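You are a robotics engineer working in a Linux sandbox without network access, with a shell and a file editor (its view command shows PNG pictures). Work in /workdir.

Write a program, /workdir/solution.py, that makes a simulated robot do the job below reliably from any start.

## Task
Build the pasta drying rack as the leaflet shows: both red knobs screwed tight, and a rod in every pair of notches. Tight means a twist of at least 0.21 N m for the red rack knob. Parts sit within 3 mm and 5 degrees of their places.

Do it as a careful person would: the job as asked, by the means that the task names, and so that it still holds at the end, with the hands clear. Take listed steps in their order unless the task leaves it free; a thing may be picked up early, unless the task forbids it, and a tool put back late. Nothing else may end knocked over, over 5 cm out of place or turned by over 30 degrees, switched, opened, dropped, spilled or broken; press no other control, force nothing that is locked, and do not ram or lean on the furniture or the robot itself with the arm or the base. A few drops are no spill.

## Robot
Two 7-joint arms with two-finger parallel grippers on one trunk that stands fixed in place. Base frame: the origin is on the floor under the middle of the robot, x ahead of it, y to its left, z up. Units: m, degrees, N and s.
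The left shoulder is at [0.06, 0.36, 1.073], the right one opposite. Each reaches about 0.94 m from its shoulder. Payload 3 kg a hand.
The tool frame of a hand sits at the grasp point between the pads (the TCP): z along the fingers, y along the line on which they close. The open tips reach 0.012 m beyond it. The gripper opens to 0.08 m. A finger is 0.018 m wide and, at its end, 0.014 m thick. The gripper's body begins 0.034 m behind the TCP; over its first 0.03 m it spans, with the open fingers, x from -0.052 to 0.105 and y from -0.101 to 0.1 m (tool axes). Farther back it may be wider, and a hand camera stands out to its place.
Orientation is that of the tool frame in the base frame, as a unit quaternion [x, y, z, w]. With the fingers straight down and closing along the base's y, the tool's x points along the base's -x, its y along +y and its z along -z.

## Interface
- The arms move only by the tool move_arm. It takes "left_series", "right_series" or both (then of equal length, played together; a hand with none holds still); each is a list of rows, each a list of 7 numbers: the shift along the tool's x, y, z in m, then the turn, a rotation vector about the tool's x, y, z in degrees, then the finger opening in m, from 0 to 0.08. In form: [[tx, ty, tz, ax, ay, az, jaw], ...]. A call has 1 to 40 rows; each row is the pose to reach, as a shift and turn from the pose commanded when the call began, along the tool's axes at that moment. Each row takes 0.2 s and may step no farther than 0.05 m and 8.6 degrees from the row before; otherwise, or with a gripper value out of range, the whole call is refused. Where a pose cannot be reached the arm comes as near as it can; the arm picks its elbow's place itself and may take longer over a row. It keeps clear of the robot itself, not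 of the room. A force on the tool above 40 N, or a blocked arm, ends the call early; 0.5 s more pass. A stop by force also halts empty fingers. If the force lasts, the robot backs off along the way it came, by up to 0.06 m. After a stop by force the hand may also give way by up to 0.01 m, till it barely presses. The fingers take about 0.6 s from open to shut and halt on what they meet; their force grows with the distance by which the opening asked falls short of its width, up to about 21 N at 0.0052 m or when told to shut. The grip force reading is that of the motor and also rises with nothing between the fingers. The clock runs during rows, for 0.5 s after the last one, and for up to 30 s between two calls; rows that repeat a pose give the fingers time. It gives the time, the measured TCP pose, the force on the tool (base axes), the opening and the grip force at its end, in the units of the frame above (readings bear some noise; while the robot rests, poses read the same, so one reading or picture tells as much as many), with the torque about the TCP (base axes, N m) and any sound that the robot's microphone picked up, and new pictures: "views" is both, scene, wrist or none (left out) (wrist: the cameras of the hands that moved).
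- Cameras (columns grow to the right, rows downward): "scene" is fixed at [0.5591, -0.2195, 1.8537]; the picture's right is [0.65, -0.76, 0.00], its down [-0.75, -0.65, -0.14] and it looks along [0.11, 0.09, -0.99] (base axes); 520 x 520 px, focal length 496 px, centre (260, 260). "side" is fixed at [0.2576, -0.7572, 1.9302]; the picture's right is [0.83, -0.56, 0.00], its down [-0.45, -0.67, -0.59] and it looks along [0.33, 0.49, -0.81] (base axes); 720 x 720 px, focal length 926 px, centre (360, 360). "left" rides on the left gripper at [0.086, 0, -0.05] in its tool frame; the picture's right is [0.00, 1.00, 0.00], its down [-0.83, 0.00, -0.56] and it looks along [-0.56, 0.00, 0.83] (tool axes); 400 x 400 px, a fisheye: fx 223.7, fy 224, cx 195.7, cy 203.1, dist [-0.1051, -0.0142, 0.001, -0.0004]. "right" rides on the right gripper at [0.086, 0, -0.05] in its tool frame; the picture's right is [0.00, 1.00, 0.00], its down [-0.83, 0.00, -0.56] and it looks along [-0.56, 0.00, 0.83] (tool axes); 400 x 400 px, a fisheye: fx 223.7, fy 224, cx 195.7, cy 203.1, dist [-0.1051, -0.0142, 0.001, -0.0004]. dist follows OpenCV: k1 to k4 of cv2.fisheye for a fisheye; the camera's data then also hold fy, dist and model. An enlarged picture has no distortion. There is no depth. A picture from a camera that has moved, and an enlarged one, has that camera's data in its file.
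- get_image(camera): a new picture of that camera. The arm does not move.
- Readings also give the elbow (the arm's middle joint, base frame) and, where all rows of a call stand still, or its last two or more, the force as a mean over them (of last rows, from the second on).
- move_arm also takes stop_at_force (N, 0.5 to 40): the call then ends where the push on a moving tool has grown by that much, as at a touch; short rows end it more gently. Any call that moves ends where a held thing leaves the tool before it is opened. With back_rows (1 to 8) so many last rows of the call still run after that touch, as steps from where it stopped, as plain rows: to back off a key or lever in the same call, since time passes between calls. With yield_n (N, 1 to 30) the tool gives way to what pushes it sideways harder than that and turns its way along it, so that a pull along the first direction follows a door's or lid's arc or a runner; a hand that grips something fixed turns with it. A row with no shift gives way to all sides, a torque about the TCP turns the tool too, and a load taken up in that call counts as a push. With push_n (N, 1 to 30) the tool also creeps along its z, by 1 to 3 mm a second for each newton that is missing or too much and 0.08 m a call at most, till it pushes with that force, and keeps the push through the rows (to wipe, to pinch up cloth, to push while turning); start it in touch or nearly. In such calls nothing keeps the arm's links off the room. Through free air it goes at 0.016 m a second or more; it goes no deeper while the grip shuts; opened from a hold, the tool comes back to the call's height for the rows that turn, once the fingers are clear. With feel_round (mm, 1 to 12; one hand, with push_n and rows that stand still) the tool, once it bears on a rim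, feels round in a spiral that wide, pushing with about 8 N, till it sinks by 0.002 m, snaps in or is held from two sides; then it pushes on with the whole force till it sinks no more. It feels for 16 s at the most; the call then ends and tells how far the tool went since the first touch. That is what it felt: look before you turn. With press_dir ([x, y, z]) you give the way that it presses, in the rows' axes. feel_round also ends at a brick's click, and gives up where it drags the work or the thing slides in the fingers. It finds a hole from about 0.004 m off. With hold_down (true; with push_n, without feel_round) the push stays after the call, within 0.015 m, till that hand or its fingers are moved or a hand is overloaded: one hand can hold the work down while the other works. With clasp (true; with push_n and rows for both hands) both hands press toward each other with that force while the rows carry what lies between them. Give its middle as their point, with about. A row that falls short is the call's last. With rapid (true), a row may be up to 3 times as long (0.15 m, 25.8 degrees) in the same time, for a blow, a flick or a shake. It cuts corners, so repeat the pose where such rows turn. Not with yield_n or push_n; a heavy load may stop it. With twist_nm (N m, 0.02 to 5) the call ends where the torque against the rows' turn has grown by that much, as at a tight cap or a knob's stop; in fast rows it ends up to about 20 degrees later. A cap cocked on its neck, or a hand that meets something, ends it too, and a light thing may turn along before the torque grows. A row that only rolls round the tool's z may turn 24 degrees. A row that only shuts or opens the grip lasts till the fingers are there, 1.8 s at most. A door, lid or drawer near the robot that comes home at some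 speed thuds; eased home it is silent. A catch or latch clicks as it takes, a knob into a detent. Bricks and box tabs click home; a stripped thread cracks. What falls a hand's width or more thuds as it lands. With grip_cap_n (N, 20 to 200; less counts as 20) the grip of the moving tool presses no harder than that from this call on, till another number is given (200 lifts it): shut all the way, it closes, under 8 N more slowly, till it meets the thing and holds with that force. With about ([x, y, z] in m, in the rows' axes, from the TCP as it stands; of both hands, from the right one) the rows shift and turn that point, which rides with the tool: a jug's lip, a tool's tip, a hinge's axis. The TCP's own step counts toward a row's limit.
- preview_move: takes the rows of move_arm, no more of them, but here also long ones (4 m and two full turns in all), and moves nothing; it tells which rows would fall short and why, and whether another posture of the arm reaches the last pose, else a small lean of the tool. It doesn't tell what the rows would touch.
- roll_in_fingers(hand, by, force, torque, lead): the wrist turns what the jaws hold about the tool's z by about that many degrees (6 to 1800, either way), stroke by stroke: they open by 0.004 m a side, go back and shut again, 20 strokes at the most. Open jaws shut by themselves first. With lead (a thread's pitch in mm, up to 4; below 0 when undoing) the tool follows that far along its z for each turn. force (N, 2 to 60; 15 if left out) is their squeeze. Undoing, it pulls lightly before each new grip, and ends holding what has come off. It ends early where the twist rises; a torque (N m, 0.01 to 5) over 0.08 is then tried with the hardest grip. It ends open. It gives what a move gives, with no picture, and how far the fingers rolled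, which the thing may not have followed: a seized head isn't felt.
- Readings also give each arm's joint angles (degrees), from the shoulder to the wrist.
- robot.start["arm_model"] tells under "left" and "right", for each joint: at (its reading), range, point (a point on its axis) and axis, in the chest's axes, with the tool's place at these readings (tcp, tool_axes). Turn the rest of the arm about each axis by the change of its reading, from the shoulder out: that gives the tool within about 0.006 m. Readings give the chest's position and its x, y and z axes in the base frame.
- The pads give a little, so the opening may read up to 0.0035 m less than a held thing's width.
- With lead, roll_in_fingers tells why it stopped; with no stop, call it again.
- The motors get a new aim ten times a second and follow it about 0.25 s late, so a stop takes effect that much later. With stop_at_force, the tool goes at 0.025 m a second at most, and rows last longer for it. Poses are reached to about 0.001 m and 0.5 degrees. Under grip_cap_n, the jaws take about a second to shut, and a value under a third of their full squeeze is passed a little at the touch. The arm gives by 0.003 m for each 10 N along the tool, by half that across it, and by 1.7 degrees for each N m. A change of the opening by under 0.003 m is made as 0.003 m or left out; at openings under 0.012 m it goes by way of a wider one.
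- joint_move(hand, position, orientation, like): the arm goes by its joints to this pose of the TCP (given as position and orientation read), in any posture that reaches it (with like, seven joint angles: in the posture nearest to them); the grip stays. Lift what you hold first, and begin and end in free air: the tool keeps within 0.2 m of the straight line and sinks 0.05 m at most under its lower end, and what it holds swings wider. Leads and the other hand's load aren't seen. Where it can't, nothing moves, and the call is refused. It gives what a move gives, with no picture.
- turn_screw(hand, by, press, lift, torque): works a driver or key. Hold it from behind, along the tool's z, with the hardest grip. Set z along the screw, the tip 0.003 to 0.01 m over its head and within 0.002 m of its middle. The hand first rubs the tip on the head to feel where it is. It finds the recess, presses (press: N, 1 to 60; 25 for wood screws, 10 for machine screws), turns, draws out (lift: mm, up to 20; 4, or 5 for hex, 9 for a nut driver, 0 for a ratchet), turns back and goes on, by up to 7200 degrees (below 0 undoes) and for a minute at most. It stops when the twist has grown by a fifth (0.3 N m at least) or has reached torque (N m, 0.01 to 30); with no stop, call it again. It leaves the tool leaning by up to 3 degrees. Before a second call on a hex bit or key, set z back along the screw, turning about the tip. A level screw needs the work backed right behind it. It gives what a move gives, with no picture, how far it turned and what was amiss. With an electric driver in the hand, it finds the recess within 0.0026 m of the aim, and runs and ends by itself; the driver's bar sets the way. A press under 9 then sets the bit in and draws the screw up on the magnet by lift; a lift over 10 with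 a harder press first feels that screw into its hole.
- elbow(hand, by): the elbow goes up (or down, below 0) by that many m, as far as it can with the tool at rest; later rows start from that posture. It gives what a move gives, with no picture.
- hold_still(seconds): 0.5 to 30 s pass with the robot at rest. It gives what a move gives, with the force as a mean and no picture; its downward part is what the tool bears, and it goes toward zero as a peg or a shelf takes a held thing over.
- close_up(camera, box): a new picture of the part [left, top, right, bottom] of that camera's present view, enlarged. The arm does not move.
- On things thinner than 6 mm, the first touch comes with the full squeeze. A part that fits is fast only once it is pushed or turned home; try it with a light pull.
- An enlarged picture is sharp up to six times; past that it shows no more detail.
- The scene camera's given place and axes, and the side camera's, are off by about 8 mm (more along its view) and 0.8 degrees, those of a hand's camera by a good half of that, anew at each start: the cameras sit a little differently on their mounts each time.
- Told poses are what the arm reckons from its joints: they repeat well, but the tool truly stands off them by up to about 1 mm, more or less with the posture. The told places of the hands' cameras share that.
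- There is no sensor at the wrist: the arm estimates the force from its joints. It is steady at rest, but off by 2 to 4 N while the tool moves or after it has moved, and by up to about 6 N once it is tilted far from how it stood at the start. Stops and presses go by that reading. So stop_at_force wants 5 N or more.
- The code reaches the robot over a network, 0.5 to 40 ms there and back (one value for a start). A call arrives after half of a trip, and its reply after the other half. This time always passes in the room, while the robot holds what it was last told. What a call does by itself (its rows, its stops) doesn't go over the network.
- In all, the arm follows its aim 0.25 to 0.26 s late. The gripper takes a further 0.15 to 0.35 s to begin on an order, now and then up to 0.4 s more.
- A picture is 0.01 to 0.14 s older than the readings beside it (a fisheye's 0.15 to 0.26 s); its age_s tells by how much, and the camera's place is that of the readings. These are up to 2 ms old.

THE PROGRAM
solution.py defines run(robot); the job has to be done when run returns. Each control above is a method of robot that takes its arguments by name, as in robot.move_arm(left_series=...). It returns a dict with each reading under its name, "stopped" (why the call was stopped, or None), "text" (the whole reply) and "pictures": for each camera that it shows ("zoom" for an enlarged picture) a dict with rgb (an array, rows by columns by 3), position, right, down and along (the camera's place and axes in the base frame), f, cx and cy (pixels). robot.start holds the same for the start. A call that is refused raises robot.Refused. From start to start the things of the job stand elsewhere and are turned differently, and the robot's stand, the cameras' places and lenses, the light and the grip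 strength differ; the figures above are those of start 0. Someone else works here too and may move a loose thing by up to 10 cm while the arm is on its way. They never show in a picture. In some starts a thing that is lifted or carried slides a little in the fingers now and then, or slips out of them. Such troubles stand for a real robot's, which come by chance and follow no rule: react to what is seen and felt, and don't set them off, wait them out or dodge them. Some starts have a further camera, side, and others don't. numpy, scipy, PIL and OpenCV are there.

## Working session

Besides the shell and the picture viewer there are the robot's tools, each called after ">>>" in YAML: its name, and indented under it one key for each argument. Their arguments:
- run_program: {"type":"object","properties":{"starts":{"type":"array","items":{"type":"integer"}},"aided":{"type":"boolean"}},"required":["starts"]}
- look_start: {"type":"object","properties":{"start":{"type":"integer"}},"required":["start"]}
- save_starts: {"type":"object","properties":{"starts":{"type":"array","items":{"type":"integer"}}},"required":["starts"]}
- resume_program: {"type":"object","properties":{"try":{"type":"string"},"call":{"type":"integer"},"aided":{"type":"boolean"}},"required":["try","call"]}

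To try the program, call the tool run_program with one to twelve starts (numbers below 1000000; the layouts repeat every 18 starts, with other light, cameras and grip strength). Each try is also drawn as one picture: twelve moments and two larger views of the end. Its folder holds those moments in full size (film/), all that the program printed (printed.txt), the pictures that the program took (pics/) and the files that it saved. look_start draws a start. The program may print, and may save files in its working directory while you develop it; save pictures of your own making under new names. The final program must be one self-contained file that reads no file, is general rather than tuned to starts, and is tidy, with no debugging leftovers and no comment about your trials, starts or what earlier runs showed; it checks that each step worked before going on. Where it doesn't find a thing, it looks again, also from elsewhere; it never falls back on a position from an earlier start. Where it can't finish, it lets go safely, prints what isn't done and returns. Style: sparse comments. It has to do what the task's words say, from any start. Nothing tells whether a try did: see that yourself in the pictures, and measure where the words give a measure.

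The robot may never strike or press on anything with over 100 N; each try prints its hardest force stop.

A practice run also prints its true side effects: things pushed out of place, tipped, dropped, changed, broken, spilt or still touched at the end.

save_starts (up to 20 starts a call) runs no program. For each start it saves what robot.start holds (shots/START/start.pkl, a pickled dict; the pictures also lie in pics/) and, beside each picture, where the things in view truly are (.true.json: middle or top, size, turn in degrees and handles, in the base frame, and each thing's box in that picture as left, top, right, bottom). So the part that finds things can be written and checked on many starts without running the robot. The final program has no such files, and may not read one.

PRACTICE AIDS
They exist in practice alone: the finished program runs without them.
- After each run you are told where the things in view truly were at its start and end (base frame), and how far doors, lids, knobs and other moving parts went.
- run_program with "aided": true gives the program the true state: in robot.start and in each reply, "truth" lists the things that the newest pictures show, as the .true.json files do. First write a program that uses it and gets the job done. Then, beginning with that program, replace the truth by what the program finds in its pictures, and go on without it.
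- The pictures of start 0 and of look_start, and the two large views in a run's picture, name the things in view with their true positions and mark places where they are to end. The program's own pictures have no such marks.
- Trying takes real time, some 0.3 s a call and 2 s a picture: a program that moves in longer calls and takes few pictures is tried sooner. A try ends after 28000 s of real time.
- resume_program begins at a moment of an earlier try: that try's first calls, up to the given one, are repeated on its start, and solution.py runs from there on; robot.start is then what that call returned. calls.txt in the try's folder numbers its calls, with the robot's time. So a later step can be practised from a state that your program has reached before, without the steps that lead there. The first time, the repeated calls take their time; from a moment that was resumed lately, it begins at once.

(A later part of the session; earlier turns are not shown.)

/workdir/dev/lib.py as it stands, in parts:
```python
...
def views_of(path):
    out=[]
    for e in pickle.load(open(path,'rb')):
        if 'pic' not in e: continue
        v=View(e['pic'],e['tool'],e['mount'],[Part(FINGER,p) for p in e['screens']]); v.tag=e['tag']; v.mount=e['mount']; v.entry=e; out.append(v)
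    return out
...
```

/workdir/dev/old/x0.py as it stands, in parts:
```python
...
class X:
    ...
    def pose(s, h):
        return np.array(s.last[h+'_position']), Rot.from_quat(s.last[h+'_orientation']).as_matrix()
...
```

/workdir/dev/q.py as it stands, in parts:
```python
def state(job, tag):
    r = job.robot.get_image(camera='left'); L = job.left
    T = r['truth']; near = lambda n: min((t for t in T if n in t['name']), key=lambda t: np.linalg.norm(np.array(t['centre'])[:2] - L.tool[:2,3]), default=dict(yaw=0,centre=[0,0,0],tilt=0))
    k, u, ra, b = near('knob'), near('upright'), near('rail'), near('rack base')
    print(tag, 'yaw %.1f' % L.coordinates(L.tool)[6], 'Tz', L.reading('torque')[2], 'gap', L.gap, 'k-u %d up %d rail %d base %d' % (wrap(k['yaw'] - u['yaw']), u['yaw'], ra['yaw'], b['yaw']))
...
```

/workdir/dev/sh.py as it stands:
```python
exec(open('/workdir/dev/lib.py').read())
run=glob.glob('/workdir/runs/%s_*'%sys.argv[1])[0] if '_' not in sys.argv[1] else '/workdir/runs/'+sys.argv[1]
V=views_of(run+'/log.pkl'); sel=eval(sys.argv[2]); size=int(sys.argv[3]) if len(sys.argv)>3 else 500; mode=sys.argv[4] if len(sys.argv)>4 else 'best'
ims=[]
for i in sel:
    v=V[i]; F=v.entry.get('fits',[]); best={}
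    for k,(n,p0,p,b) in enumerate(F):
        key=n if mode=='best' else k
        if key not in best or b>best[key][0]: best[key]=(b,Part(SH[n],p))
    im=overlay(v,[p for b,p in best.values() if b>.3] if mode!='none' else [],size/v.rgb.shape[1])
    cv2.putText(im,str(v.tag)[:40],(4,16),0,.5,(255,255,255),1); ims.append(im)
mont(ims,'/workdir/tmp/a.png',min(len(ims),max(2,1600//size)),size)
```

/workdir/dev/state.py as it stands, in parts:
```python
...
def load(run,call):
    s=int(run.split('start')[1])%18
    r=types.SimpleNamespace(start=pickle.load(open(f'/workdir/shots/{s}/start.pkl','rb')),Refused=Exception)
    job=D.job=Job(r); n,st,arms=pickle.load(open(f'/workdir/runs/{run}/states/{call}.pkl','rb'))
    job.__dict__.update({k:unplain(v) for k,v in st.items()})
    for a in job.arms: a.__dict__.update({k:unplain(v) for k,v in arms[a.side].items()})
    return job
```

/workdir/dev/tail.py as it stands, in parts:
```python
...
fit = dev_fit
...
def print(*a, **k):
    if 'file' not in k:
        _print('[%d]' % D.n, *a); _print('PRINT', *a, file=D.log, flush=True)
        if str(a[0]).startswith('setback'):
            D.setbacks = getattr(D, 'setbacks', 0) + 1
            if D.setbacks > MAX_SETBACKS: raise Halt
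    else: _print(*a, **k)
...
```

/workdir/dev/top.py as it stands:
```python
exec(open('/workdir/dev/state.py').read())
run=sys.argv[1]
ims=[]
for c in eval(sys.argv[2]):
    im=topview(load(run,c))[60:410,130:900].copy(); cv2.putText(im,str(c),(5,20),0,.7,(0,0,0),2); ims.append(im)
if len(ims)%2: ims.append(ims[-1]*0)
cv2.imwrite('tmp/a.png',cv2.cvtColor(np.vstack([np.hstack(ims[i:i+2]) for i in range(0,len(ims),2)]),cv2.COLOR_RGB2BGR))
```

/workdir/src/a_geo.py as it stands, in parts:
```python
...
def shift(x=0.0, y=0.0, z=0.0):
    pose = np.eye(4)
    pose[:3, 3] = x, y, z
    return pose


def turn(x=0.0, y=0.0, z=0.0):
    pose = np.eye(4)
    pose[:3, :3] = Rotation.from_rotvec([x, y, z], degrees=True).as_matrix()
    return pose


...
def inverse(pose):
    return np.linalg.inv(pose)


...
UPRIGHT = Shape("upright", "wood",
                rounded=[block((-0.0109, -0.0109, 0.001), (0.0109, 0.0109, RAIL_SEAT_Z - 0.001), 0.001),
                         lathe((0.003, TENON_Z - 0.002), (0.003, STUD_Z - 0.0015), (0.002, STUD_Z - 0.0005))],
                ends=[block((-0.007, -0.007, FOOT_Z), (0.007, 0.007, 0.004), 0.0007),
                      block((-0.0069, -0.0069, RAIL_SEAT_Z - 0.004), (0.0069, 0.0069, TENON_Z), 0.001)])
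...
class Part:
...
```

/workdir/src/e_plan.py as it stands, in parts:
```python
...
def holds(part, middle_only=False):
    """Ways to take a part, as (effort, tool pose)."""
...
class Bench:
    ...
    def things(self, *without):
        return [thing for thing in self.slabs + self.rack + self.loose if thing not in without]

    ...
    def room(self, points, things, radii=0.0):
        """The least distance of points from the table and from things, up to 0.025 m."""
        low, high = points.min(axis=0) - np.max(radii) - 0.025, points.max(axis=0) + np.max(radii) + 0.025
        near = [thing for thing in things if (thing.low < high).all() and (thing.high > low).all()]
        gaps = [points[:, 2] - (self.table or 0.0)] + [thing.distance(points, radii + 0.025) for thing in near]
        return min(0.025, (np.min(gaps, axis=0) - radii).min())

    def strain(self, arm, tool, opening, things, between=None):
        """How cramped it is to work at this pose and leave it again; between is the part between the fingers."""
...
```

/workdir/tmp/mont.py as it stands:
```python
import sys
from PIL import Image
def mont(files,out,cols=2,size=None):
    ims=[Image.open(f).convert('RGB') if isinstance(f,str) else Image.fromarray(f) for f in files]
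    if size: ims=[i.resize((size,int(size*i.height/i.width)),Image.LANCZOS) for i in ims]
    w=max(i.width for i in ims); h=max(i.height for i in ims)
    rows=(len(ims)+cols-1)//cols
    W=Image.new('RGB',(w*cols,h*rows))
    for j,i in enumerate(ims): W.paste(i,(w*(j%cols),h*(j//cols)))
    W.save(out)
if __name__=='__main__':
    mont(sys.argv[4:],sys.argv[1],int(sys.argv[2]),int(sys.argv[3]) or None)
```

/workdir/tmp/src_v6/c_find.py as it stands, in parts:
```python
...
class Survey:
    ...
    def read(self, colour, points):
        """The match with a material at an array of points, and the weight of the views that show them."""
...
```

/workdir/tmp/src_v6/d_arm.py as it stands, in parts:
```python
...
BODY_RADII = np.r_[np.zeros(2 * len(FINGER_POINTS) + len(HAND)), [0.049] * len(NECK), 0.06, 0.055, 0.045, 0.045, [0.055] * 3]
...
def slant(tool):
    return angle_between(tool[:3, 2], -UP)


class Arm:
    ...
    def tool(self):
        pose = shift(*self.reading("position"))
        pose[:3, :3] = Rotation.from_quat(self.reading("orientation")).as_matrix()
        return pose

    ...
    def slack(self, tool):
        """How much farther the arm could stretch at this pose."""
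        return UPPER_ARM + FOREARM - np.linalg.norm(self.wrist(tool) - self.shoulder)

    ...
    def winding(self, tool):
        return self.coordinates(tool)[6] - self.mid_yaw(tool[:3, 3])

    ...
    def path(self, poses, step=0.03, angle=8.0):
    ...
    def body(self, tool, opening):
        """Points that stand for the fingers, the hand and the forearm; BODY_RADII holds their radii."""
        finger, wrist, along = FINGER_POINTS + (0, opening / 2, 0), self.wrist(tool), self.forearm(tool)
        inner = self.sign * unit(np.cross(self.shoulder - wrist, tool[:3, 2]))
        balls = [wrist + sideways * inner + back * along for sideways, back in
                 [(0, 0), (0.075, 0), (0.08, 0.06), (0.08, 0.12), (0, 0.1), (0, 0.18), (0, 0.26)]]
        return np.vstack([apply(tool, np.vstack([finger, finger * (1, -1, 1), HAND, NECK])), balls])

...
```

```bash
cd /workdir; sed -n 164,215p runs/041_start22/log.txt | cut -c1-235 | grep -v "STOPPED\|>> stopped"; sed -n 598,624p runs/041_start22/log.txt | cut -c1-235 | grep -v "STOPPED\|>> stopped" | grep "FIT\|lower"
```

```text
== mount call 67 real 124 ['place1']
68 t122 move L 7 travel<clamp<take<fill  [0.7408 0.3136 0.9759] yaw2.3 sl20 F [-0.7, 0.0, 0.0] T [0.2, -0.16, -0.21] gap 0.0361 0.1 q 25 22 -22 111 12 28 -1
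69 t123 hold L 0 rest<confirm<clamp<take  [0.7407 0.3136 0.9756] yaw2.3 sl20 F [-0.2, 0.1, 0.2] T [0.16, -0.03, -0.29] gap 0.0361 0.1 q 25 22 -22 111 11 28 -1
70 LOOK 19 confirm<clamp<take<fill f393
   FIT upright [19] confirm 0.87 mid [0.7643 0.3145 0.8436] yaw2.5 tilt0.2 moved [-0.6  0.2  0.   0.1  0.1  0.1] err [-0.7  0.5 -0.1] true yaw -88.0 tilt 0
71 t124 move L 4 settle<clamp<take<fill  [0.755  0.3137 0.9357] yaw2.7 sl20 F [0.7, 0.5, 1.2] T [0.1, 0.16, -0.25] gap 0.0361 0.1 q 23 28 -20 108 14 25 -2
72 t126 move L 6 clamp<take<fill {'stop_at_force': 10} [0.7648 0.315  0.9092] yaw2.4 sl20 F [0.3, -0.9, 1.2] T [0.26, -0.07, -0.23] gap 0.0361 0.0 q 21 32 -18 106 15 23 -3
73 t127 move L 1 grip<clamp<take<fill  [0.7649 0.315  0.9096] yaw2.4 sl20 F [0.2, -0.5, 0.2] T [0.12, 0.04, -0.28] gap 0.0217 34.8 q 21 32 -18 106 15 24 -3
74 t128 move L 4 take<fill  [0.7648 0.3143 0.9447] yaw2.4 sl20 F [1.1, -0.2, -2.1] T [0.16, -0.1, -0.1] gap 0.0217 35.0 q 24 29 -21 105 15 27 -3
75 t132 move L 18 travel<carry<set_upright<fill  [0.7953 0.1794 0.9559] yaw-94.4 sl20 F [1.7, -0.4, -0.3] T [0.11, 0.03, -0.14] gap 0.0217 35.1 q 4 44 6 71 16 63 -92
76 t134 hold L 0 rest<carry<set_upright<fill  [0.7952 0.1794 0.9554] yaw-94.4 sl20 F [2.4, -0.1, -1.0] T [0.14, 0.17, -0.07] gap 0.0217 35.3 q 4 44 6 71 16 63 -91
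77 LOOK 20 carry<set_upright<fill f201
   FIT upright [20] check_load 0.76 mid [0.7943 0.1758 0.8894] yaw-94.3 tilt2.5 moved [-0.7 -0.   0.5  0.6 -2.8 -0.2] err [-0.7 -4.2 -1.3] true yaw 175.0 tilt 0
78 t134 move L 1 travel<carry<set_upright<fill  [0.7963 0.1804 0.9563] yaw-94.5 sl17 F [1.5, 0.0, -1.0] T [0.04, 0.04, 0.0] gap 0.0217 35.2 q 6 44 5 71 14 63 -90
79 t135 hold L 0 rest<carry<set_upright<fill  [0.7963 0.1802 0.9563] yaw-94.3 sl17 F [1.5, 0.1, -1.3] T [0.0, 0.08, -0.06] gap 0.0217 35.4 q 6 44 5 71 14 63 -90
80 LOOK 21 carry<set_upright<fill f195
   FIT upright [21] check_load 0.80 mid [0.7958 0.1788 0.8902] yaw-94.2 tilt1.2 moved [-1.9 -0.1  0.6 -0.   1.3 -0. ] err [-1.2 -4.2 -0.5] true yaw 175.0 tilt 3
81 t137 move L 3 settle<bring<set_upright<fill  [0.7952 0.1825 0.9421] yaw-94.5 sl18 F [1.6, 0.1, -1.1] T [0.02, 0.02, -0.08] gap 0.0217 35.0 q 5 44 6 72 15 61 -92
82 t138 move L 2 settle<bring<set_upright<fill  [0.7962 0.1816 0.9419] yaw-94.5 sl18 F [1.0, 1.1, -0.9] T [0.0, 0.07, -0.13] gap 0.0217 35.3 q 5 44 6 72 15 61 -92
83 t139 move L 2 settle<bring<set_upright<fill  [0.7962 0.1829 0.9419] yaw-94.5 sl18 F [1.4, 0.1, -0.5] T [-0.02, 0.11, -0.1] gap 0.0217 35.3 q 5 44 6 72 15 61 -92
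84 t140 move L 2 settle<bring<set_upright<fill  [0.7955 0.1819 0.942 ] yaw-94.4 sl19 F [1.6, 0.6, -0.7] T [0.03, 0.1, -0.08] gap 0.0217 35.1 q 5 45 6 72 16 62 -92
85 t140 hold L 0 rest<set_upright<fill  [0.7956 0.1818 0.9422] yaw-94.4 sl19 F [1.7, 0.6, -0.8] T [0.03, 0.09, -0.09] gap 0.0217 35.2 q 5 45 6 72 16 62 -92
86 LOOK 22 set_upright<fill f199
87 LOOK 23 set_upright<fill f1151
   FIT upright [22, 23] check_load 0.70 mid [0.7948 0.1783 0.8761] yaw-94.3 tilt0.6 moved [-0.3  0.1  0.1  0.   0.2 -0. ] err [-1.2 -4.7 -0.6] true yaw 175.0 tilt 1
   FIT base [22, 23] check_target 0.67 mid [0.7892 0.0907 0.7548] yaw85.5 tilt0.0 moved [ 0.4  1.1 -0.  -0.   0.  -0.2] err [ 0.2  1.7 -0.2] true yaw -95.0 tilt 0
88 t142 move L 2 settle<bring<insert<set_upright  [0.797  0.1833 0.9381] yaw-94.5 sl18 F [1.2, -0.4, 0.2] T [0.17, 0.05, -0.14] gap 0.0217 35.1 q 5 45 6 72 15 61 -92
89 t143 move L 2 settle<bring<insert<set_upright  [0.797  0.1835 0.9384] yaw-94.6 sl19 F [1.1, -0.9, -0.4] T [0.22, 0.01, -0.07] gap 0.0217 34.2 q 4 45 6 72 16 60 -92
90 t144 move L 2 settle<bring<insert<set_upright  [0.7962 0.184  0.9379] yaw-94.8 sl19 F [1.6, -0.4, -0.2] T [0.22, 0.13, -0.04] gap 0.0217 34.8 q 5 45 6 72 15 61 -92
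91 t144 move L 2 settle<bring<insert<set_upright  [0.7962 0.184  0.9379] yaw-94.8 sl19 F [1.6, -0.4, -0.3] T [0.21, 0.13, -0.02] gap 0.0217 34.9 q 5 45 6 72 15 61 -92
92 t146 move L 4 lower<insert<set_upright<fill {'stop_at_force': 6} [0.7967 0.1834 0.9355] yaw-94.8 sl19 F [1.4, 0.5, 0.4] T [0.08, 0.02, -0.17] gap 0.0217 35.1 q 5 45 6 72 15 60 -92
93 t147 move L 1 insert<set_upright<fill  [0.7963 0.1841 0.9384] yaw-94.8 sl19 F [1.2, 0.6, -0.5] T [0.03, -0.05, -0.13] gap 0.0217 35.7 q 4 45 6 72 15 61 -92
94 t148 move L 2 settle<bring<insert<set_upright  [0.7965 0.1818 0.9381] yaw-94.8 sl19 F [0.7, 1.2, -1.4] T [-0.03, 0.01, -0.1] gap 0.0217 34.7 q 5 45 6 72 15 61 -92
95 t149 move L 2 settle<bring<insert<set_upright  [0.7966 0.183  0.9376] yaw-94.3 sl19 F [1.6, -0.4, -0.5] T [0.08, 0.03, -0.18] gap 0.0217 34.4 q 5 45 6 72 15 60 -92
96 t150 move L 2 settle<bring<insert<set_upright  [0.7964 0.1831 0.9383] yaw-94.8 sl19 F [1.5, 0.3, -1.3] T [0.03, -0.03, -0.17] gap 0.0217 34.9 q 5 45 6 72 15 61 -92
97 t151 move L 4 lower<insert<set_upright<fill {'stop_at_force': 6} [0.7966 0.183  0.9355] yaw-94.8 sl19 F [0.9, 0.2, -0.3] T [0.21, 0.04, -0.03] gap 0.0217 34.7 q 5 45 6 72 15 61 -92
98 t152 move L 1 insert<set_upright<fill  [0.7967 0.1828 0.9383] yaw-94.8 sl19 F [1.3, 0.8, -1.5] T [-0.07, 0.09, -0.06] gap 0.0217 35.0 q 4 45 6 72 15 61 -92
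99 t153 move L 2 settle<bring<insert<set_upright  [0.7964 0.1842 0.9379] yaw-94.8 sl19 F [1.2, -0.2, -1.9] T [0.07, 0.01, -0.07] gap 0.0217 35.3 q 4 45 6 72 15 61 -92
100 t154 move L 4 lower<insert<set_upright<fill {'stop_at_force': 6} [0.7966 0.184  0.9355] yaw-94.8 sl19 F [1.7, 0.3, -0.4] T [0.07, 0.08, -0.1] gap 0.0217 34.7 q 4 45 7 72 15 61 -92
101 t155 move L 1 insert<set_upright<fill  [0.7966 0.1845 0.9381] yaw-94.8 sl19 F [2.3, -0.2, -0.7] T [0.0, 0.05, -0.11] gap 0.0217 34.6 q 4 45 7 72 15 61 -92
102 t156 move L 2 settle<bring<insert<set_upright  [0.7966 0.1835 0.9381] yaw-94.3 sl18 F [1.1, 0.7, -0.7] T [0.13, 0.0, -0.09] gap 0.0217 35.3 q 5 45 6 72 15 61 -91
103 t157 move L 2 settle<bring<insert<set_upright  [0.7975 0.1835 0.9377] yaw-94.9 sl19 F [0.8, 1.4, -0.6] T [0.02, -0.02, -0.07] gap 0.0217 35.2 q 4 45 7 72 15 61 -92
104 t158 move L 2 settle<bring<insert<set_upright  [0.7977 0.1837 0.9389] yaw-94.9 sl19 F [0.7, 1.4, -0.5] T [-0.01, -0.06, -0.08] gap 0.0217 35.0 q 4 45 7 72 15 61 -92
105 t158 move L 2 settle<bring<insert<set_upright  [0.7976 0.1835 0.9376] yaw-94.4 sl19 F [0.3, 0.8, -0.1] T [0.0, -0.07, -0.1] gap 0.0217 35.0 q 4 45 6 72 15 61 -92
106 t160 move L 4 lower<insert<set_upright<fill {'stop_at_force': 6} [0.7979 0.1837 0.9354] yaw-94.4 sl19 F [1.3, -0.3, 0.5] T [0.12, -0.03, -0.04] gap 0.0217 34.9 q 4 45 7 72 15 60 -92
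   FIT upright [44] confirm 0.89 mid [0.6491 0.6991 0.8393] yaw-94.6 tilt0.5 moved [ 1.1 -0.2 -0.1 -0.1  0.4  0.3] err [ 0.1  0.1 -1.5] true yaw 175.0 tilt 0
   FIT upright [45] check_load 0.82 mid [0.7961 0.1797 0.8892] yaw175.7 tilt0.2 moved [ 0.9 -0.1 -0.5 -0.2  0.2  0.1] err [ 0.1  0.7 -0.5] true yaw 86.0 tilt 0
   FIT upright [46, 47] check_load 0.77 mid [0.7956 0.1784 0.8765] yaw175.1 tilt0.4 moved [ 0.  -0.  -0.1  0.  -0.1  0. ] err [-0.4  0.4 -0.3] true yaw 85.0 tilt 0
   FIT base [46, 47] check_target 0.95 mid [0.789  0.0896 0.755 ] yaw85.5 tilt0.0 moved [ 0.   0.7 -0.  -0.   0.  -0. ] err [0.  0.6 0. ] true yaw -95.0 tilt 0
343 t440 move L 4 lower<insert<set_upright<fill {'stop_at_force': 6} [0.7957 0.1778 0.9279] yaw-94.3 sl20 F [0.3, -1.7, 0.0] T [0.16, 0.1, -0.06] gap 0.0217 34.7 q 0 47 14 72 10 60 -89
344 t441 move L 6 lower<insert<set_upright<fill {'stop_at_force': 10} [0.7963 0.1782 0.916 ] yaw-94.3 sl20 F [0.2, 0.0, 6.6] T [0.18, 0.29, -0.11] gap 0.0217 35.1 q 0 48 14 72 10 59 -90
```

```bash
cd /workdir; python dev/sh.py 041_start22 "[20,22,23,46]" 500 best; cat src/b_see.py | sed -n 1,135p
```

```text
# ---------------------------------------------------------------- measuring in pictures

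class View:
    """An enlarged picture from a hand's camera, with the hand's state when it was taken."""

    def __init__(self, picture, tool, mount, screens):
        self.rgb, self.f = picture["rgb"], picture["f"]
        self.centre = np.array([picture["cx"], picture["cy"]]) - 0.5
        self.tool, self.camera, self.screens = tool, tool @ mount, screens
        self.blurred = {}

    @property
    def eye(self):
        return self.camera[:3, 3]

    def posed(self, tool, mount, screens=()):
        """The same picture, taken to be from another pose."""
        view = copy.copy(self)
        view.tool, view.camera, view.screens = tool, tool @ mount, screens
        return view

    def project(self, points):
        seen = apply(inverse(self.camera), points)
        return seen[..., :2] / seen[..., 2:].clip(1e-4) * self.f + self.centre

    def shows(self, points, screens=()):
        spots = self.project(points)
        shown = ((spots > 2) & (spots < np.array(self.rgb.shape[1::-1]) - 3)).all(axis=1)
        for screen in [*self.screens, *screens]:
            if shown.any():
                shown[shown] = ~screen.hides(self.eye, points[shown])
        return shown

    def colours(self, points, blur=0.7):
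        """Logarithmic colours at an array of points of shape (rows, columns, 3)."""
        level = max(0, round(np.log2(blur / 0.7) * 2))
        if level not in self.blurred:
            self.blurred[level] = np.log(cv2.GaussianBlur(np.float32(self.rgb), (0, 0), 0.7 * 2 ** (level / 2)) + 12)
        spots = np.float32(self.project(points)).clip(-9, 9999)
        return cv2.remap(self.blurred[level], spots[..., 0], spots[..., 1], cv2.INTER_LINEAR,
                         borderMode=cv2.BORDER_REPLICATE)


class Edges:
    """How strongly the pictures change across a part's edges, up to reach to either side."""

    def __init__(self, part, views, reach, screens):
        self.offsets = np.linspace(-reach, reach, 41)
        found = [self.scan(part, view, number, screens) for number, view in enumerate(views)]
        found = [rows for rows in found if rows]
        if not found:
            raise Setback(f"the {part.shape.name} is not in view")
        self.points, self.ways, self.across, self.marks, self.pixel, self.view, self.strength = map(
            np.concatenate, zip(*found))

    def scan(self, part, view, number, screens):
        points, ways, marks = part.shape.edges(apply(inverse(part.pose), view.eye), 6 / view.f)
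        points, ways = apply(part.pose, points), ways @ part.pose[:3, :3].T
        shown = view.shows(points, [part, *screens])
        if shown.sum() < 4:
            return None
        points, ways, marks = points[shown], ways[shown], marks[shown]
        across = unit(np.cross(ways, points - view.eye))
        along = unit(np.cross(points - view.eye, across))
        pixel = (points - view.eye) @ view.camera[:3, 2] / view.f
        half = np.maximum(pixel, self.offsets[1] - self.offsets[0])[:, None, None]
        line = points[:, None] + self.offsets[:, None] * across[:, None]
        blur = 0.7 * np.median(half[:, 0, 0] / pixel)
        change = sum(side * view.colours(line + half * (side * across + slide * along)[:, None], blur)
                     for side in (-1, 1) for slide in (-1.5, 0, 1.5)) / 3
        return points, ways, across, marks, pixel, np.full(len(points), number), np.linalg.norm(change, axis=2)

    def slopes(self, frame):
        """How far each point moves across its edge for a small twist in frame."""
        points, across = apply(inverse(frame), self.points), self.across @ frame[:3, :3]
        return np.c_[across, np.radians(np.cross(points, across))]

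    def peaks(self):
        """The offset of the likeliest edge at each point, and how clear that edge is (0 to 1)."""
        before, here, after = self.strength[:, :-2], self.strength[:, 1:-1], self.strength[:, 2:]
        nearness = np.exp(-1.5 * (self.offsets[1:-1] / self.offsets[-1]) ** 2)
        worth = np.where((here >= before) & (here > after), here * nearness, 0)
        pick = np.arange(len(worth)), worth.argmax(axis=1)
        bend = (before[pick] - 2 * here[pick] + after[pick]).clip(max=-1e-9)
        between = (0.5 * (before[pick] - after[pick]) / bend).clip(-0.5, 0.5)
        clear = np.where(worth[pick] > 0, here[pick] ** 2 / (here[pick] ** 2 + 0.06 ** 2), 0)
        return self.offsets[1:-1][pick[1]] + between * (self.offsets[1] - self.offsets[0]), clear


def search_step(edges, slopes, spread, moved):
    """The twist that brings most edge points onto strong changes, by repeated random draws."""
    reach, count = edges.offsets[-1], len(edges.offsets)
    worth = np.float32(edges.strength / (edges.strength + 0.15))
    worth = cv2.GaussianBlur(worth, (5, 1), 0.8) - worth.mean(axis=1, keepdims=True)
    worth[:, [0, -1]] = 0
    rows = np.arange(len(worth))[::max(1, len(worth) // 400)]
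    scaled = slopes[rows] * spread
    cover = np.linalg.inv(np.eye(6) + scaled.T @ scaled / len(rows) / (reach / 3.5) ** 2)
    mean = np.zeros(6)
    for draws in (3000, 600, 400, 300):
        tries = np.vstack([mean, mean + RANDOM.standard_normal((draws, 6)) @ np.linalg.cholesky(cover).T])
        index = np.rint((tries @ scaled.T / reach + 1) * (count - 1) / 2).clip(0, count - 1).astype(int)
        score = worth[rows, index].mean(axis=1) - 0.002 * ((tries + moved / spread) ** 2).sum(axis=1)
        best = tries[np.argsort(-score)[:12]]
        mean, cover = best[0], 0.3 * np.cov(best.T) + 0.06 * cover
    return mean * spread


def settle_step(edges, slopes, spread, moved):
    offsets, clear = edges.peaks()
    noise = np.hypot(0.00015, 0.5 * edges.pixel)
    step = np.zeros(6)
    for _ in range(6):
        weights = clear / (1 + ((offsets - slopes @ step) / noise) ** 2) / (3 * noise) ** 2
        step = np.linalg.solve(slopes.T @ (slopes * weights[:, None]) + np.diag(spread ** -2),
                               slopes.T @ (weights * offsets) - moved / spread ** 2)
    return step


def fit(part, views, spread, frame=None, screens=()):
    """The part as the views show it, and the share of its edges that they bear out.

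    spread tells how far it may be off: three shifts and three turns in frame, by default
    the base's axes at the part's middle.
    """
    frame = shift(*part.middle) if frame is None else frame
    spread, moved = np.maximum(spread, [1e-5] * 3 + [1e-3] * 3), np.zeros(6)
    edges = Edges(part, views, 0.001, screens)
    fine = max(0.0007, 2.5 * np.median(edges.pixel))
    reach = 3 * np.percentile(np.linalg.norm(edges.slopes(frame) * spread, axis=1), 85)
    stages = [(search_step, reach / 2.5 ** i) for i in range(5) if reach / 2.5 ** i > fine]
    placed = part
    for step, width in stages + [(settle_step, 1.4 * fine), (settle_step, fine), (settle_step, fine)]:
        edges = Edges(placed, views, width, screens)
        moved = moved + step(edges, edges.slopes(shift(*frame[:3, :3] @ moved[:3]) @ frame), spread, moved)
```

View /workdir/tmp/a.png

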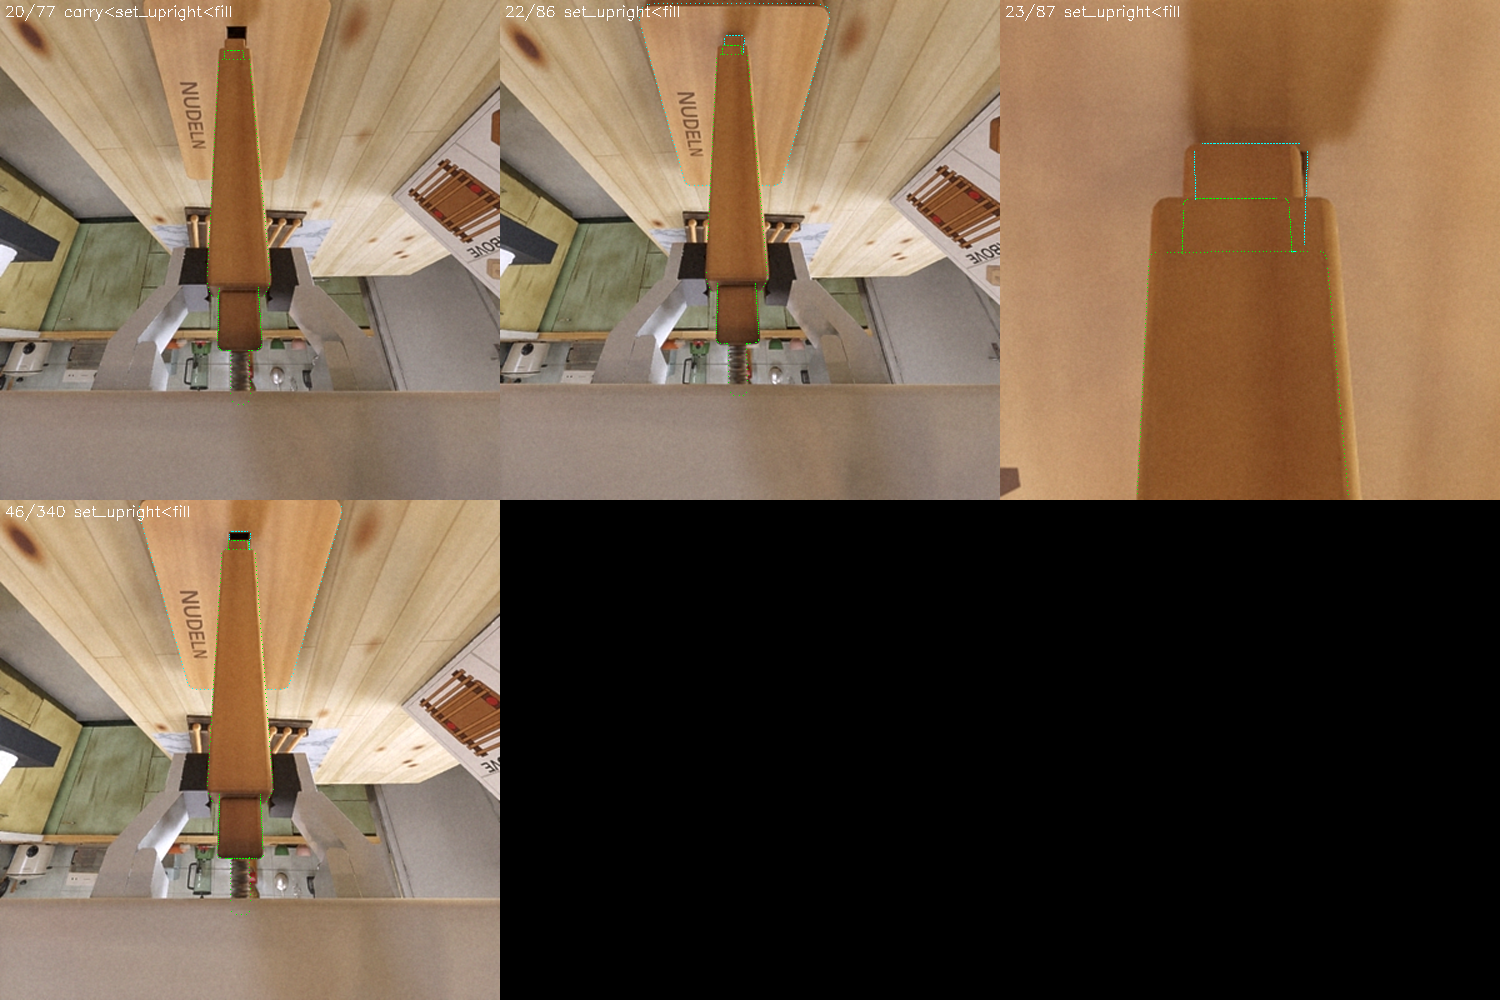

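```bash
cd /workdir; sed -n 135,172p src/b_see.py; cat dev/state.py | head -30
```

```text
        moved = moved + step(edges, edges.slopes(shift(*frame[:3, :3] @ moved[:3]) @ frame), spread, moved)
        placed = Part(part.shape, frame @ twist(moved) @ inverse(frame) @ part.pose)
    return placed, backing(placed, views, screens)


def backing(part, views, screens=()):
    """The share of a part's edges that the views bear out; a bar's ends have to be borne out too."""
    edges = Edges(part, views, 0.001, screens)
    edges = Edges(part, views, max(0.001, 3 * np.median(edges.pixel)), screens)
    offsets, clear = edges.peaks()
    hits = clear * (np.abs(offsets) < np.maximum(0.0004, edges.pixel))
    return min(hits.mean(), hits[edges.marks].mean() + 0.2) if part.shape.ends and edges.marks.sum() > 12 else hits.mean()


def best_fit(guesses, views, spread, frame=None, screens=(), enough=1.0):
    """The fit that is borne out best, out of those from several guesses; frame may be a function of the guess."""
    fits = []
    for guess in guesses:
        try:
            fits.append(fit(guess, views, spread, frame(guess) if callable(frame) else frame, screens))
        except Setback:
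            fits.append((guess, 0.0))
        if fits[-1][1] >= enough:
            break
    return max(fits, key=lambda found: found[1])


def slid(part):
    """The part, and for a rod or upright the same shifted along its length."""
    slides = (0, 0.012, -0.012, 0.024, -0.024) if part.shape.ends else (0,)
    return [Part(part.shape, part.pose @ shift(z=slide)) for slide in slides]


def sight_planes(part, view, spread):
    """Points on a part's edges, in its frame, and the planes of sight that hold them, in the camera's frame."""
    part, _ = fit(part, [view], spread)
    edges = Edges(part, [view], 0.0012, ())
    offsets, clear = edges.peaks()
# load(run, call) -> job restored from a dev snapshot, with readings from the nearest log line
exec(open('/workdir/dev/lib.py').read())
import types
_t=open('/workdir/dev/tail.py').read()
SHAPES=dict(SH); 
class D: job=None
exec(_t[_t.index('def unplain'):_t.index('def snapshot')])
def load(run,call):
    s=int(run.split('start')[1])%18
    r=types.SimpleNamespace(start=pickle.load(open(f'/workdir/shots/{s}/start.pkl','rb')),Refused=Exception)
    job=D.job=Job(r); n,st,arms=pickle.load(open(f'/workdir/runs/{run}/states/{call}.pkl','rb'))
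    job.__dict__.update({k:unplain(v) for k,v in st.items()})
    for a in job.arms: a.__dict__.update({k:unplain(v) for k,v in arms[a.side].items()})
    return job
```

```bash
cd /workdir; cat > tmp/up1.py <<'E'
exec(open('/workdir/dev/lib.py').read())
STEADY = (0.001, 0.0005, 0.001, 0.5, 1, 0.5)
for run in sorted(glob.glob('runs/03[5-9]*')+glob.glob('runs/04*')):
    if not os.path.exists(run+'/log.pkl'): continue
    V=views_of(run+'/log.pkl')
    for i,v in enumerate(V):
        if ' set_upright' in v.tag and i+1<len(V) and ' set_upright' in V[i+1].tag and v.entry.get('fits'):
            name,ini,seen,b=v.entry['fits'][0]; T=v.entry['truth']
            if not T: continue
            c=min((np.array(t['centre']) for t in T if 'upright' in t['name']),key=lambda c:np.linalg.norm(c-Part(UPRIGHT,seen).middle))
            out=[]
            for a in (0,-3,3):
                g=Part(UPRIGHT,v.tool@turn(y=a)@inverse(v.tool)@ini)
                p,bk=fit(g,V[i:i+2],STEADY,v.tool)
                out.append('%.2f(%+.1f)'%(bk,((p.middle-c)@v.tool[:3,0])*1e3))
            cv=V[i-1]; ini=cv.entry['fits'][0][1]; o2=[]
            c=min((np.array(t['centre']) for t in cv.entry['truth'] if 'upright' in t['name']),key=lambda c:np.linalg.norm(c-Part(UPRIGHT,ini).middle))
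            for a in (0,-3,3):
                p,bk=fit(Part(UPRIGHT,cv.tool@turn(y=a)@inverse(cv.tool)@ini),[cv],STEADY,cv.tool); o2.append('%.2f(%+.1f)'%(bk,((p.middle-c)@v.tool[:3,0])*1e3))
            print(run[5:],v.tag[:7],*out,'| carry',*o2)
E
timeout 500 python tmp/up1.py
```

```text
036_start11 25/122  0.84(-0.4) 0.68(-0.3) 0.61(+1.5) | carry 0.89(-0.3) 0.80(-3.0) 0.88(-0.4)
036_start11 29/144  0.85(+0.5) 0.84(+0.9) 0.83(-0.1) | carry 0.80(+1.1) 0.73(-1.5) 0.68(+2.4)
036_start5 42/194  0.83(+0.0) 0.82(+0.3) 0.82(-0.3) | carry 0.77(+0.3) 0.66(-2.4) 0.74(+2.0)
036_start5 47/222  0.79(-0.3) 0.66(-2.7) 0.77(-0.9) | carry 0.81(-0.1) 0.74(-2.8) 0.70(+1.5)
037_start12 28/143  0.83(+0.2) 0.76(-2.4) 0.69(+2.2) | carry 0.84(-0.7) 0.79(-3.5) 0.80(+1.9)
037_start12 32/177  0.90(-1.0) 0.78(-1.3) 0.90(-1.3) | carry 0.85(-0.2) 0.80(-2.8) 0.65(+2.1)
037_start15 38/177  0.86(-1.8) 0.87(-1.4) 0.78(-0.8) | carry 0.83(-1.5) 0.82(-4.2) 0.71(-0.3)
037_start15 48/246  0.86(-1.5) 0.83(-1.1) 0.84(-1.9) | carry 0.83(-1.0) 0.77(-3.6) 0.66(+0.5)
037_start8 53/231  0.88(-2.4) 0.89(-2.1) 0.85(-2.8) | carry 0.70(-1.8) 0.42(-5.6) 0.60(-0.6)
037_start9 35/151  0.85(-1.7) 0.86(-1.4) 0.85(-2.1) | carry 0.87(-1.7) 0.79(-4.2) 0.87(-1.8)
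037_start9 39/179  0.83(-1.3) 0.64(-3.7) 0.54(+1.0) | carry 0.88(-1.1) 0.80(-3.3) 0.78(-0.0)
038_start8 28/136  0.88(-0.6) 0.72(-3.1) 0.88(-0.9) | carry 0.89(-0.3) 0.79(-2.7) 0.78(+0.8)
038_start8 32/160  0.89(-1.1) 0.90(-0.7) 0.68(+0.8) | carry 0.86(+0.5) 0.80(-1.9) 0.71(+2.2)
038_start9 51/225  0.87(-1.4) 0.70(-3.8) 0.67(+0.5) | carry 0.90(-0.8) 0.81(-3.2) 0.90(-0.8)
038_start9 55/253  0.83(-0.9) 0.87(-0.5) 0.63(+0.8) | carry 0.87(+0.3) 0.81(-2.2) 0.67(+2.4)
039_start0 53/252  0.84(-0.8) 0.67(-3.6) 0.83(-1.2) | carry 0.87(-0.4) 0.81(-2.7) 0.74(+2.9)
039_start0 57/276  0.83(-0.1) 0.84(+0.2) 0.73(+1.1) | carry 0.88(+0.1) 0.83(-2.2) 0.79(+2.0)
039_start1 55/242  0.87(-0.8) 0.64(-3.3) 0.65(+0.7) | carry 0.82(-0.3) 0.79(-2.6) 0.80(-0.4)
039_start9 30/143  0.89(-1.3) 0.88(-1.0) 0.89(-1.7) | carry 0.89(-0.7) 0.79(-3.1) 0.80(+0.2)
039_start9 34/165  0.84(-0.9) 0.65(-3.4) 0.84(-1.3) | carry 0.88(-0.6) 0.82(-3.1) 0.71(+0.5)
040_start2 2/127 s 0.81(-0.4) 0.83(-0.0) 0.80(-0.8) | carry 0.88(+0.4) 0.78(-2.4) 0.70(+3.3)
041_start20 27/123  0.87(+0.4) 0.88(+0.7) 0.63(+3.1) | carry 0.82(+0.7) 0.83(-1.8) 0.76(+2.5)
041_start20 33/164  0.88(+1.0) 0.71(-1.3) 0.72(+3.8) | carry 0.86(+1.6) 0.80(-0.7) 0.85(+1.5)
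041_start21 28/132  0.90(-0.6) 0.90(-0.3) 0.89(-1.0) | carry 0.85(-1.2) 0.79(-4.1) 0.82(-1.3)
041_start21 34/173  0.83(-1.8) 0.82(-1.4) 0.69(+0.5) | carry 0.80(-1.4) 0.74(-4.0) 0.83(-1.4)
041_start22 22/86 s 0.70(-4.6) 0.64(-4.2) 0.74(-1.4) | carry 0.71(-3.4) 0.69(-5.9) 0.67(-0.7)
041_start22 46/340  0.75(+0.2) 0.67(-2.4) 0.74(+2.2) | carry 0.76(-1.5) 0.76(-2.7) 0.79(+3.0)
041_start22 53/384  0.85(-0.4) 0.68(-2.7) 0.67(+2.0) | carry 0.86(-0.8) 0.80(-3.1) 0.77(+1.1)
041_start28 27/131  0.86(-0.4) 0.64(-2.2) 0.87(-0.7) | carry 0.89(+0.1) 0.79(-2.4) 0.74(+1.2)
041_start28 33/172  0.86(+0.0) 0.67(-1.9) 0.64(+2.3) | carry 0.80(-1.0) 0.75(-3.4) 0.69(+0.2)
```

```bash
cd /workdir; grep -n "^==\|PRINT" runs/039_start1/log.txt | sed -n '1,200p' | tail -42 | cut -c1-130; grep "THING" runs/039_start1/log.txt | tail -17 | grep -v " rod \["; ls runs/039_start1/states | sort -n | tr '\n' ' '
```

```text
305:== inspect_rack call 110 real 204 []
624:== advance call 148 real 311 []
625:== set_aside call 148 real 311 ['knob[0.6336 0.3248 0.754 ]']
652:== advance call 170 real 349 []
653:== set_aside call 170 real 349 ['knob[0.7439 0.3136 0.7543]']
678:== advance call 190 real 388 []
679:== set_aside call 190 real 388 ['knob[0.6719 0.6525 0.7535]']
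765:== advance call 213 real 432 []
766:== push_base call 213 real 432 []
775:== advance call 220 real 454 []
776:== push_base call 220 real 454 []
785:== advance call 227 real 464 []
786:== push_base call 227 real 464 []
787:== mount call 227 real 464 ['place0']
815:== advance call 250 real 496 []
816:== push_base call 250 real 496 []
817:== mount call 250 real 496 ['place1']
830:== SETBACK in mount stopped in row 11 (left hand): the held thing left the tool; the commanded pose is now the measured one
831:== SETBACK in advance stopped in row 11 (left hand): the held thing left the tool; the commanded pose is now the measured one
832:PRINT setback: stopped in row 11 (left hand): the held thing left the tool; the commanded pose is now the measured one
833:== let_go call 259 real 508 []
836:== review call 261 real 510 []
863:== inspect_rack call 284 real 535 []
1254:== advance call 330 real 660 []
1255:== push_base call 330 real 660 []
1256:== mount call 330 real 660 ['place1']
1257:== set_aside call 330 real 660 ['upright[0.8926 0.209  0.7518]']
1258:== slide call 330 real 660 ['upright[0.8926 0.209  0.7518]']
1259:== set_aside call 330 real 660 ['knob[0.6449 0.7487 0.7512]']
1288:== SETBACK in advance no upright can be taken
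1289:PRINT setback: no upright can be taken
1290:== let_go call 354 real 693 []
1293:== review call 356 real 694 []
1320:== inspect_rack call 379 real 722 []
1792:== advance call 433 real 867 []
1793:== push_base call 433 real 867 []
1794:== mount call 433 real 867 ['place1']
1795:== set_aside call 433 real 867 ['upright[0.8917 0.2089 0.7524]']
1796:== slide call 433 real 867 ['upright[0.8917 0.2089 0.7524]']
1797:== set_aside call 433 real 867 ['knob[0.6241 0.6492 0.7519]']
1824:== SETBACK in advance no upright can be taken
1825:PRINT setback: no upright can be taken
   THING base [0.7048 0.087  0.7558] yaw94.5 tilt0.0
   THING parts board [0.7838 0.4303 0.7528] yaw-19.7 tilt0.0
   THING rod board [ 0.7691 -0.2191  0.7527] yaw170.2 tilt0.0
   THING upright [ 0.712  -0.0027  0.8511] yaw94.5 tilt0.0
   THING upright [0.8917 0.2089 0.7524] yaw30.6 tilt89.9
   THING rail [0.7896 0.4407 0.7654] yaw160.3 tilt0.1
   THING rail [0.8096 0.4954 0.7651] yaw160.1 tilt1.0
   THING knob [0.6241 0.6492 0.7519] yaw-0.3 tilt0.4
   THING knob [0.6721 0.7239 0.7514] yaw2.2 tilt2.6
2.pkl 74.pkl 87.pkl 148.pkl 170.pkl 190.pkl 213.pkl 220.pkl 227.pkl 250.pkl 261.pkl 330.pkl 356.pkl 433.pkl 
```

```bash
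cd /workdir; cat > tmp/f1.py <<'E'
exec(open('/workdir/dev/state.py').read())
job=load('039_start1',330); p=[p for p in job.loose if p.shape is UPRIGHT][0]; print(p.middle, p.pose[:3,2], job.left.shoulder)
th=job.things(p); arm=job.left
for e,h in holds(p):
    if slant(h)>25 and h[2,3]<.758:
        print('%.1f'%e,h[:3,3],'sl%d'%slant(h),'slack %.3f'%min(arm.slack(h),arm.slack(shift(z=.04)@h),arm.slack(h@shift(z=-.07))),'wind %d'%arm.winding(h),'strain %.1f'%job.strain(arm,h,.036,th,p), 'tips %.4f'%job.room(arm.body(h,.036)[:200],th), 'hand %.4f'%job.room(arm.body(h,.036)[200:],th,BODY_RADII[200:]))
E
python tmp/f1.py; python dev/top.py 039_start1 "[330]"
```

```text
[0.8926 0.209  0.7518] [ 0.6    -0.7999  0.0076] [0.0602 0.3599 1.0729]
0.0 [0.932  0.1564 0.7523] sl69 slack -0.350 wind 5 strain inf tips -0.0009 hand -0.0219
0.5 [0.932  0.1564 0.7523] sl79 slack -0.377 wind 5 strain inf tips 0.0007 hand -0.0321
0.5 [0.932  0.1564 0.7523] sl59 slack -0.318 wind 5 strain inf tips -0.0022 hand -0.0107
1.0 [0.932  0.1564 0.7523] sl89 slack -0.399 wind 5 strain inf tips 0.0008 hand -0.0636
0.0 [0.932  0.1564 0.7523] sl89 slack -0.324 wind 75 strain inf tips -0.0322 hand -0.0889
0.5 [0.932  0.1564 0.7523] sl89 slack -0.364 wind 85 strain inf tips -0.0322 hand -0.0888
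0.5 [0.932  0.1564 0.7523] sl89 slack -0.280 wind 65 strain inf tips -0.0322 hand -0.0890
1.0 [0.932  0.1564 0.7523] sl89 slack -0.399 wind 95 strain inf tips -0.0322 hand -0.0888
1.2 [0.9272 0.1528 0.7523] sl89 slack -0.208 wind 50 strain inf tips -0.0323 hand -0.0891
0.0 [0.932  0.1564 0.7523] sl109 slack -0.423 wind -174 strain inf tips -0.0054 hand -0.1724
0.5 [0.932  0.1564 0.7523] sl99 slack -0.414 wind -174 strain inf tips -0.0025 hand -0.1187
0.5 [0.932  0.1564 0.7523] sl119 slack -0.423 wind -174 strain inf tips -0.0078 hand -0.2182
1.0 [0.932  0.1564 0.7523] sl89 slack -0.399 wind -174 strain inf tips 0.0008 hand -0.0991
1.2 [0.9321 0.1564 0.7463] sl134 slack -0.412 wind -174 strain inf tips -0.0162 hand -0.2685
0.0 [0.932  0.1564 0.7523] sl89 slack -0.453 wind -65 strain inf tips -0.0322 hand -0.0889
0.5 [0.932  0.1564 0.7523] sl89 slack -0.429 wind -75 strain inf tips -0.0322 hand -0.0888
0.5 [0.932  0.1564 0.7523] sl89 slack -0.469 wind -55 strain inf tips -0.0322 hand -0.0890
1.0 [0.932  0.1564 0.7523] sl89 slack -0.399 wind -84 strain inf tips -0.0322 hand -0.0888
1.2 [0.9368 0.16   0.7523] sl89 slack -0.477 wind -40 strain inf tips -0.0323 hand -0.0891
1.6 [0.8926 0.209  0.7558] sl29 slack -0.151 wind 2 strain inf tips 0.0003 hand 0.0250
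2.4 [0.8746 0.233  0.7556] sl29 slack -0.128 wind 0 strain inf tips 0.0001 hand 0.0250
2.4 [0.9106 0.185  0.756 ] sl29 slack -0.176 wind 3 strain inf tips 0.0005 hand 0.0250
3.0 [0.8596 0.253  0.7554] sl29 slack -0.108 wind 0 strain inf tips -0.0001 hand 0.0250
3.0 [0.9256 0.165  0.7562] sl29 slack -0.196 wind 4 strain inf tips 0.0007 hand 0.0250
2.1 [0.8926 0.209  0.7558] sl41 slack -0.198 wind 2 strain inf tips 0.0002 hand 0.0144
2.8 [0.8746 0.233  0.7556] sl41 slack -0.173 wind 0 strain inf tips 0.0000 hand 0.0142
2.8 [0.9106 0.185  0.756 ] sl41 slack -0.223 wind 3 strain inf tips 0.0005 hand 0.0147
3.5 [0.8596 0.253  0.7554] sl41 slack -0.153 wind 0 strain inf tips -0.0002 hand 0.0140
3.5 [0.9256 0.165  0.7562] sl41 slack -0.243 wind 4 strain inf tips 0.0007 hand 0.0149
1.6 [0.8926 0.209  0.7558] sl30 slack 0.010 wind -177 strain inf tips 0.0003 hand 0.0209
2.4 [0.8746 0.233  0.7556] sl30 slack 0.030 wind -179 strain inf tips 0.0001 hand 0.0097
2.4 [0.9106 0.185  0.756 ] sl30 slack -0.010 wind -176 strain inf tips 0.0005 hand 0.0250
3.0 [0.8596 0.253  0.7554] sl30 slack 0.046 wind 179 strain inf tips -0.0001 hand 0.0088
3.0 [0.9256 0.165  0.7562] sl30 slack -0.027 wind -175 strain inf tips 0.0007 hand 0.0250
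2.1 [0.8926 0.209  0.7558] sl42 slack 0.022 wind -177 strain inf tips 0.0003 hand 0.0134
2.8 [0.8746 0.233  0.7556] sl42 slack 0.041 wind -179 strain inf tips 0.0000 hand -0.0000
2.8 [0.9106 0.185  0.756 ] sl42 slack 0.002 wind -176 strain inf tips 0.0005 hand 0.0136
3.5 [0.8596 0.253  0.7554] sl42 slack 0.056 wind 179 strain inf tips -0.0002 hand -0.0031
3.5 [0.9256 0.165  0.7562] sl42 slack -0.015 wind -175 strain inf tips 0.0007 hand 0.0138
```

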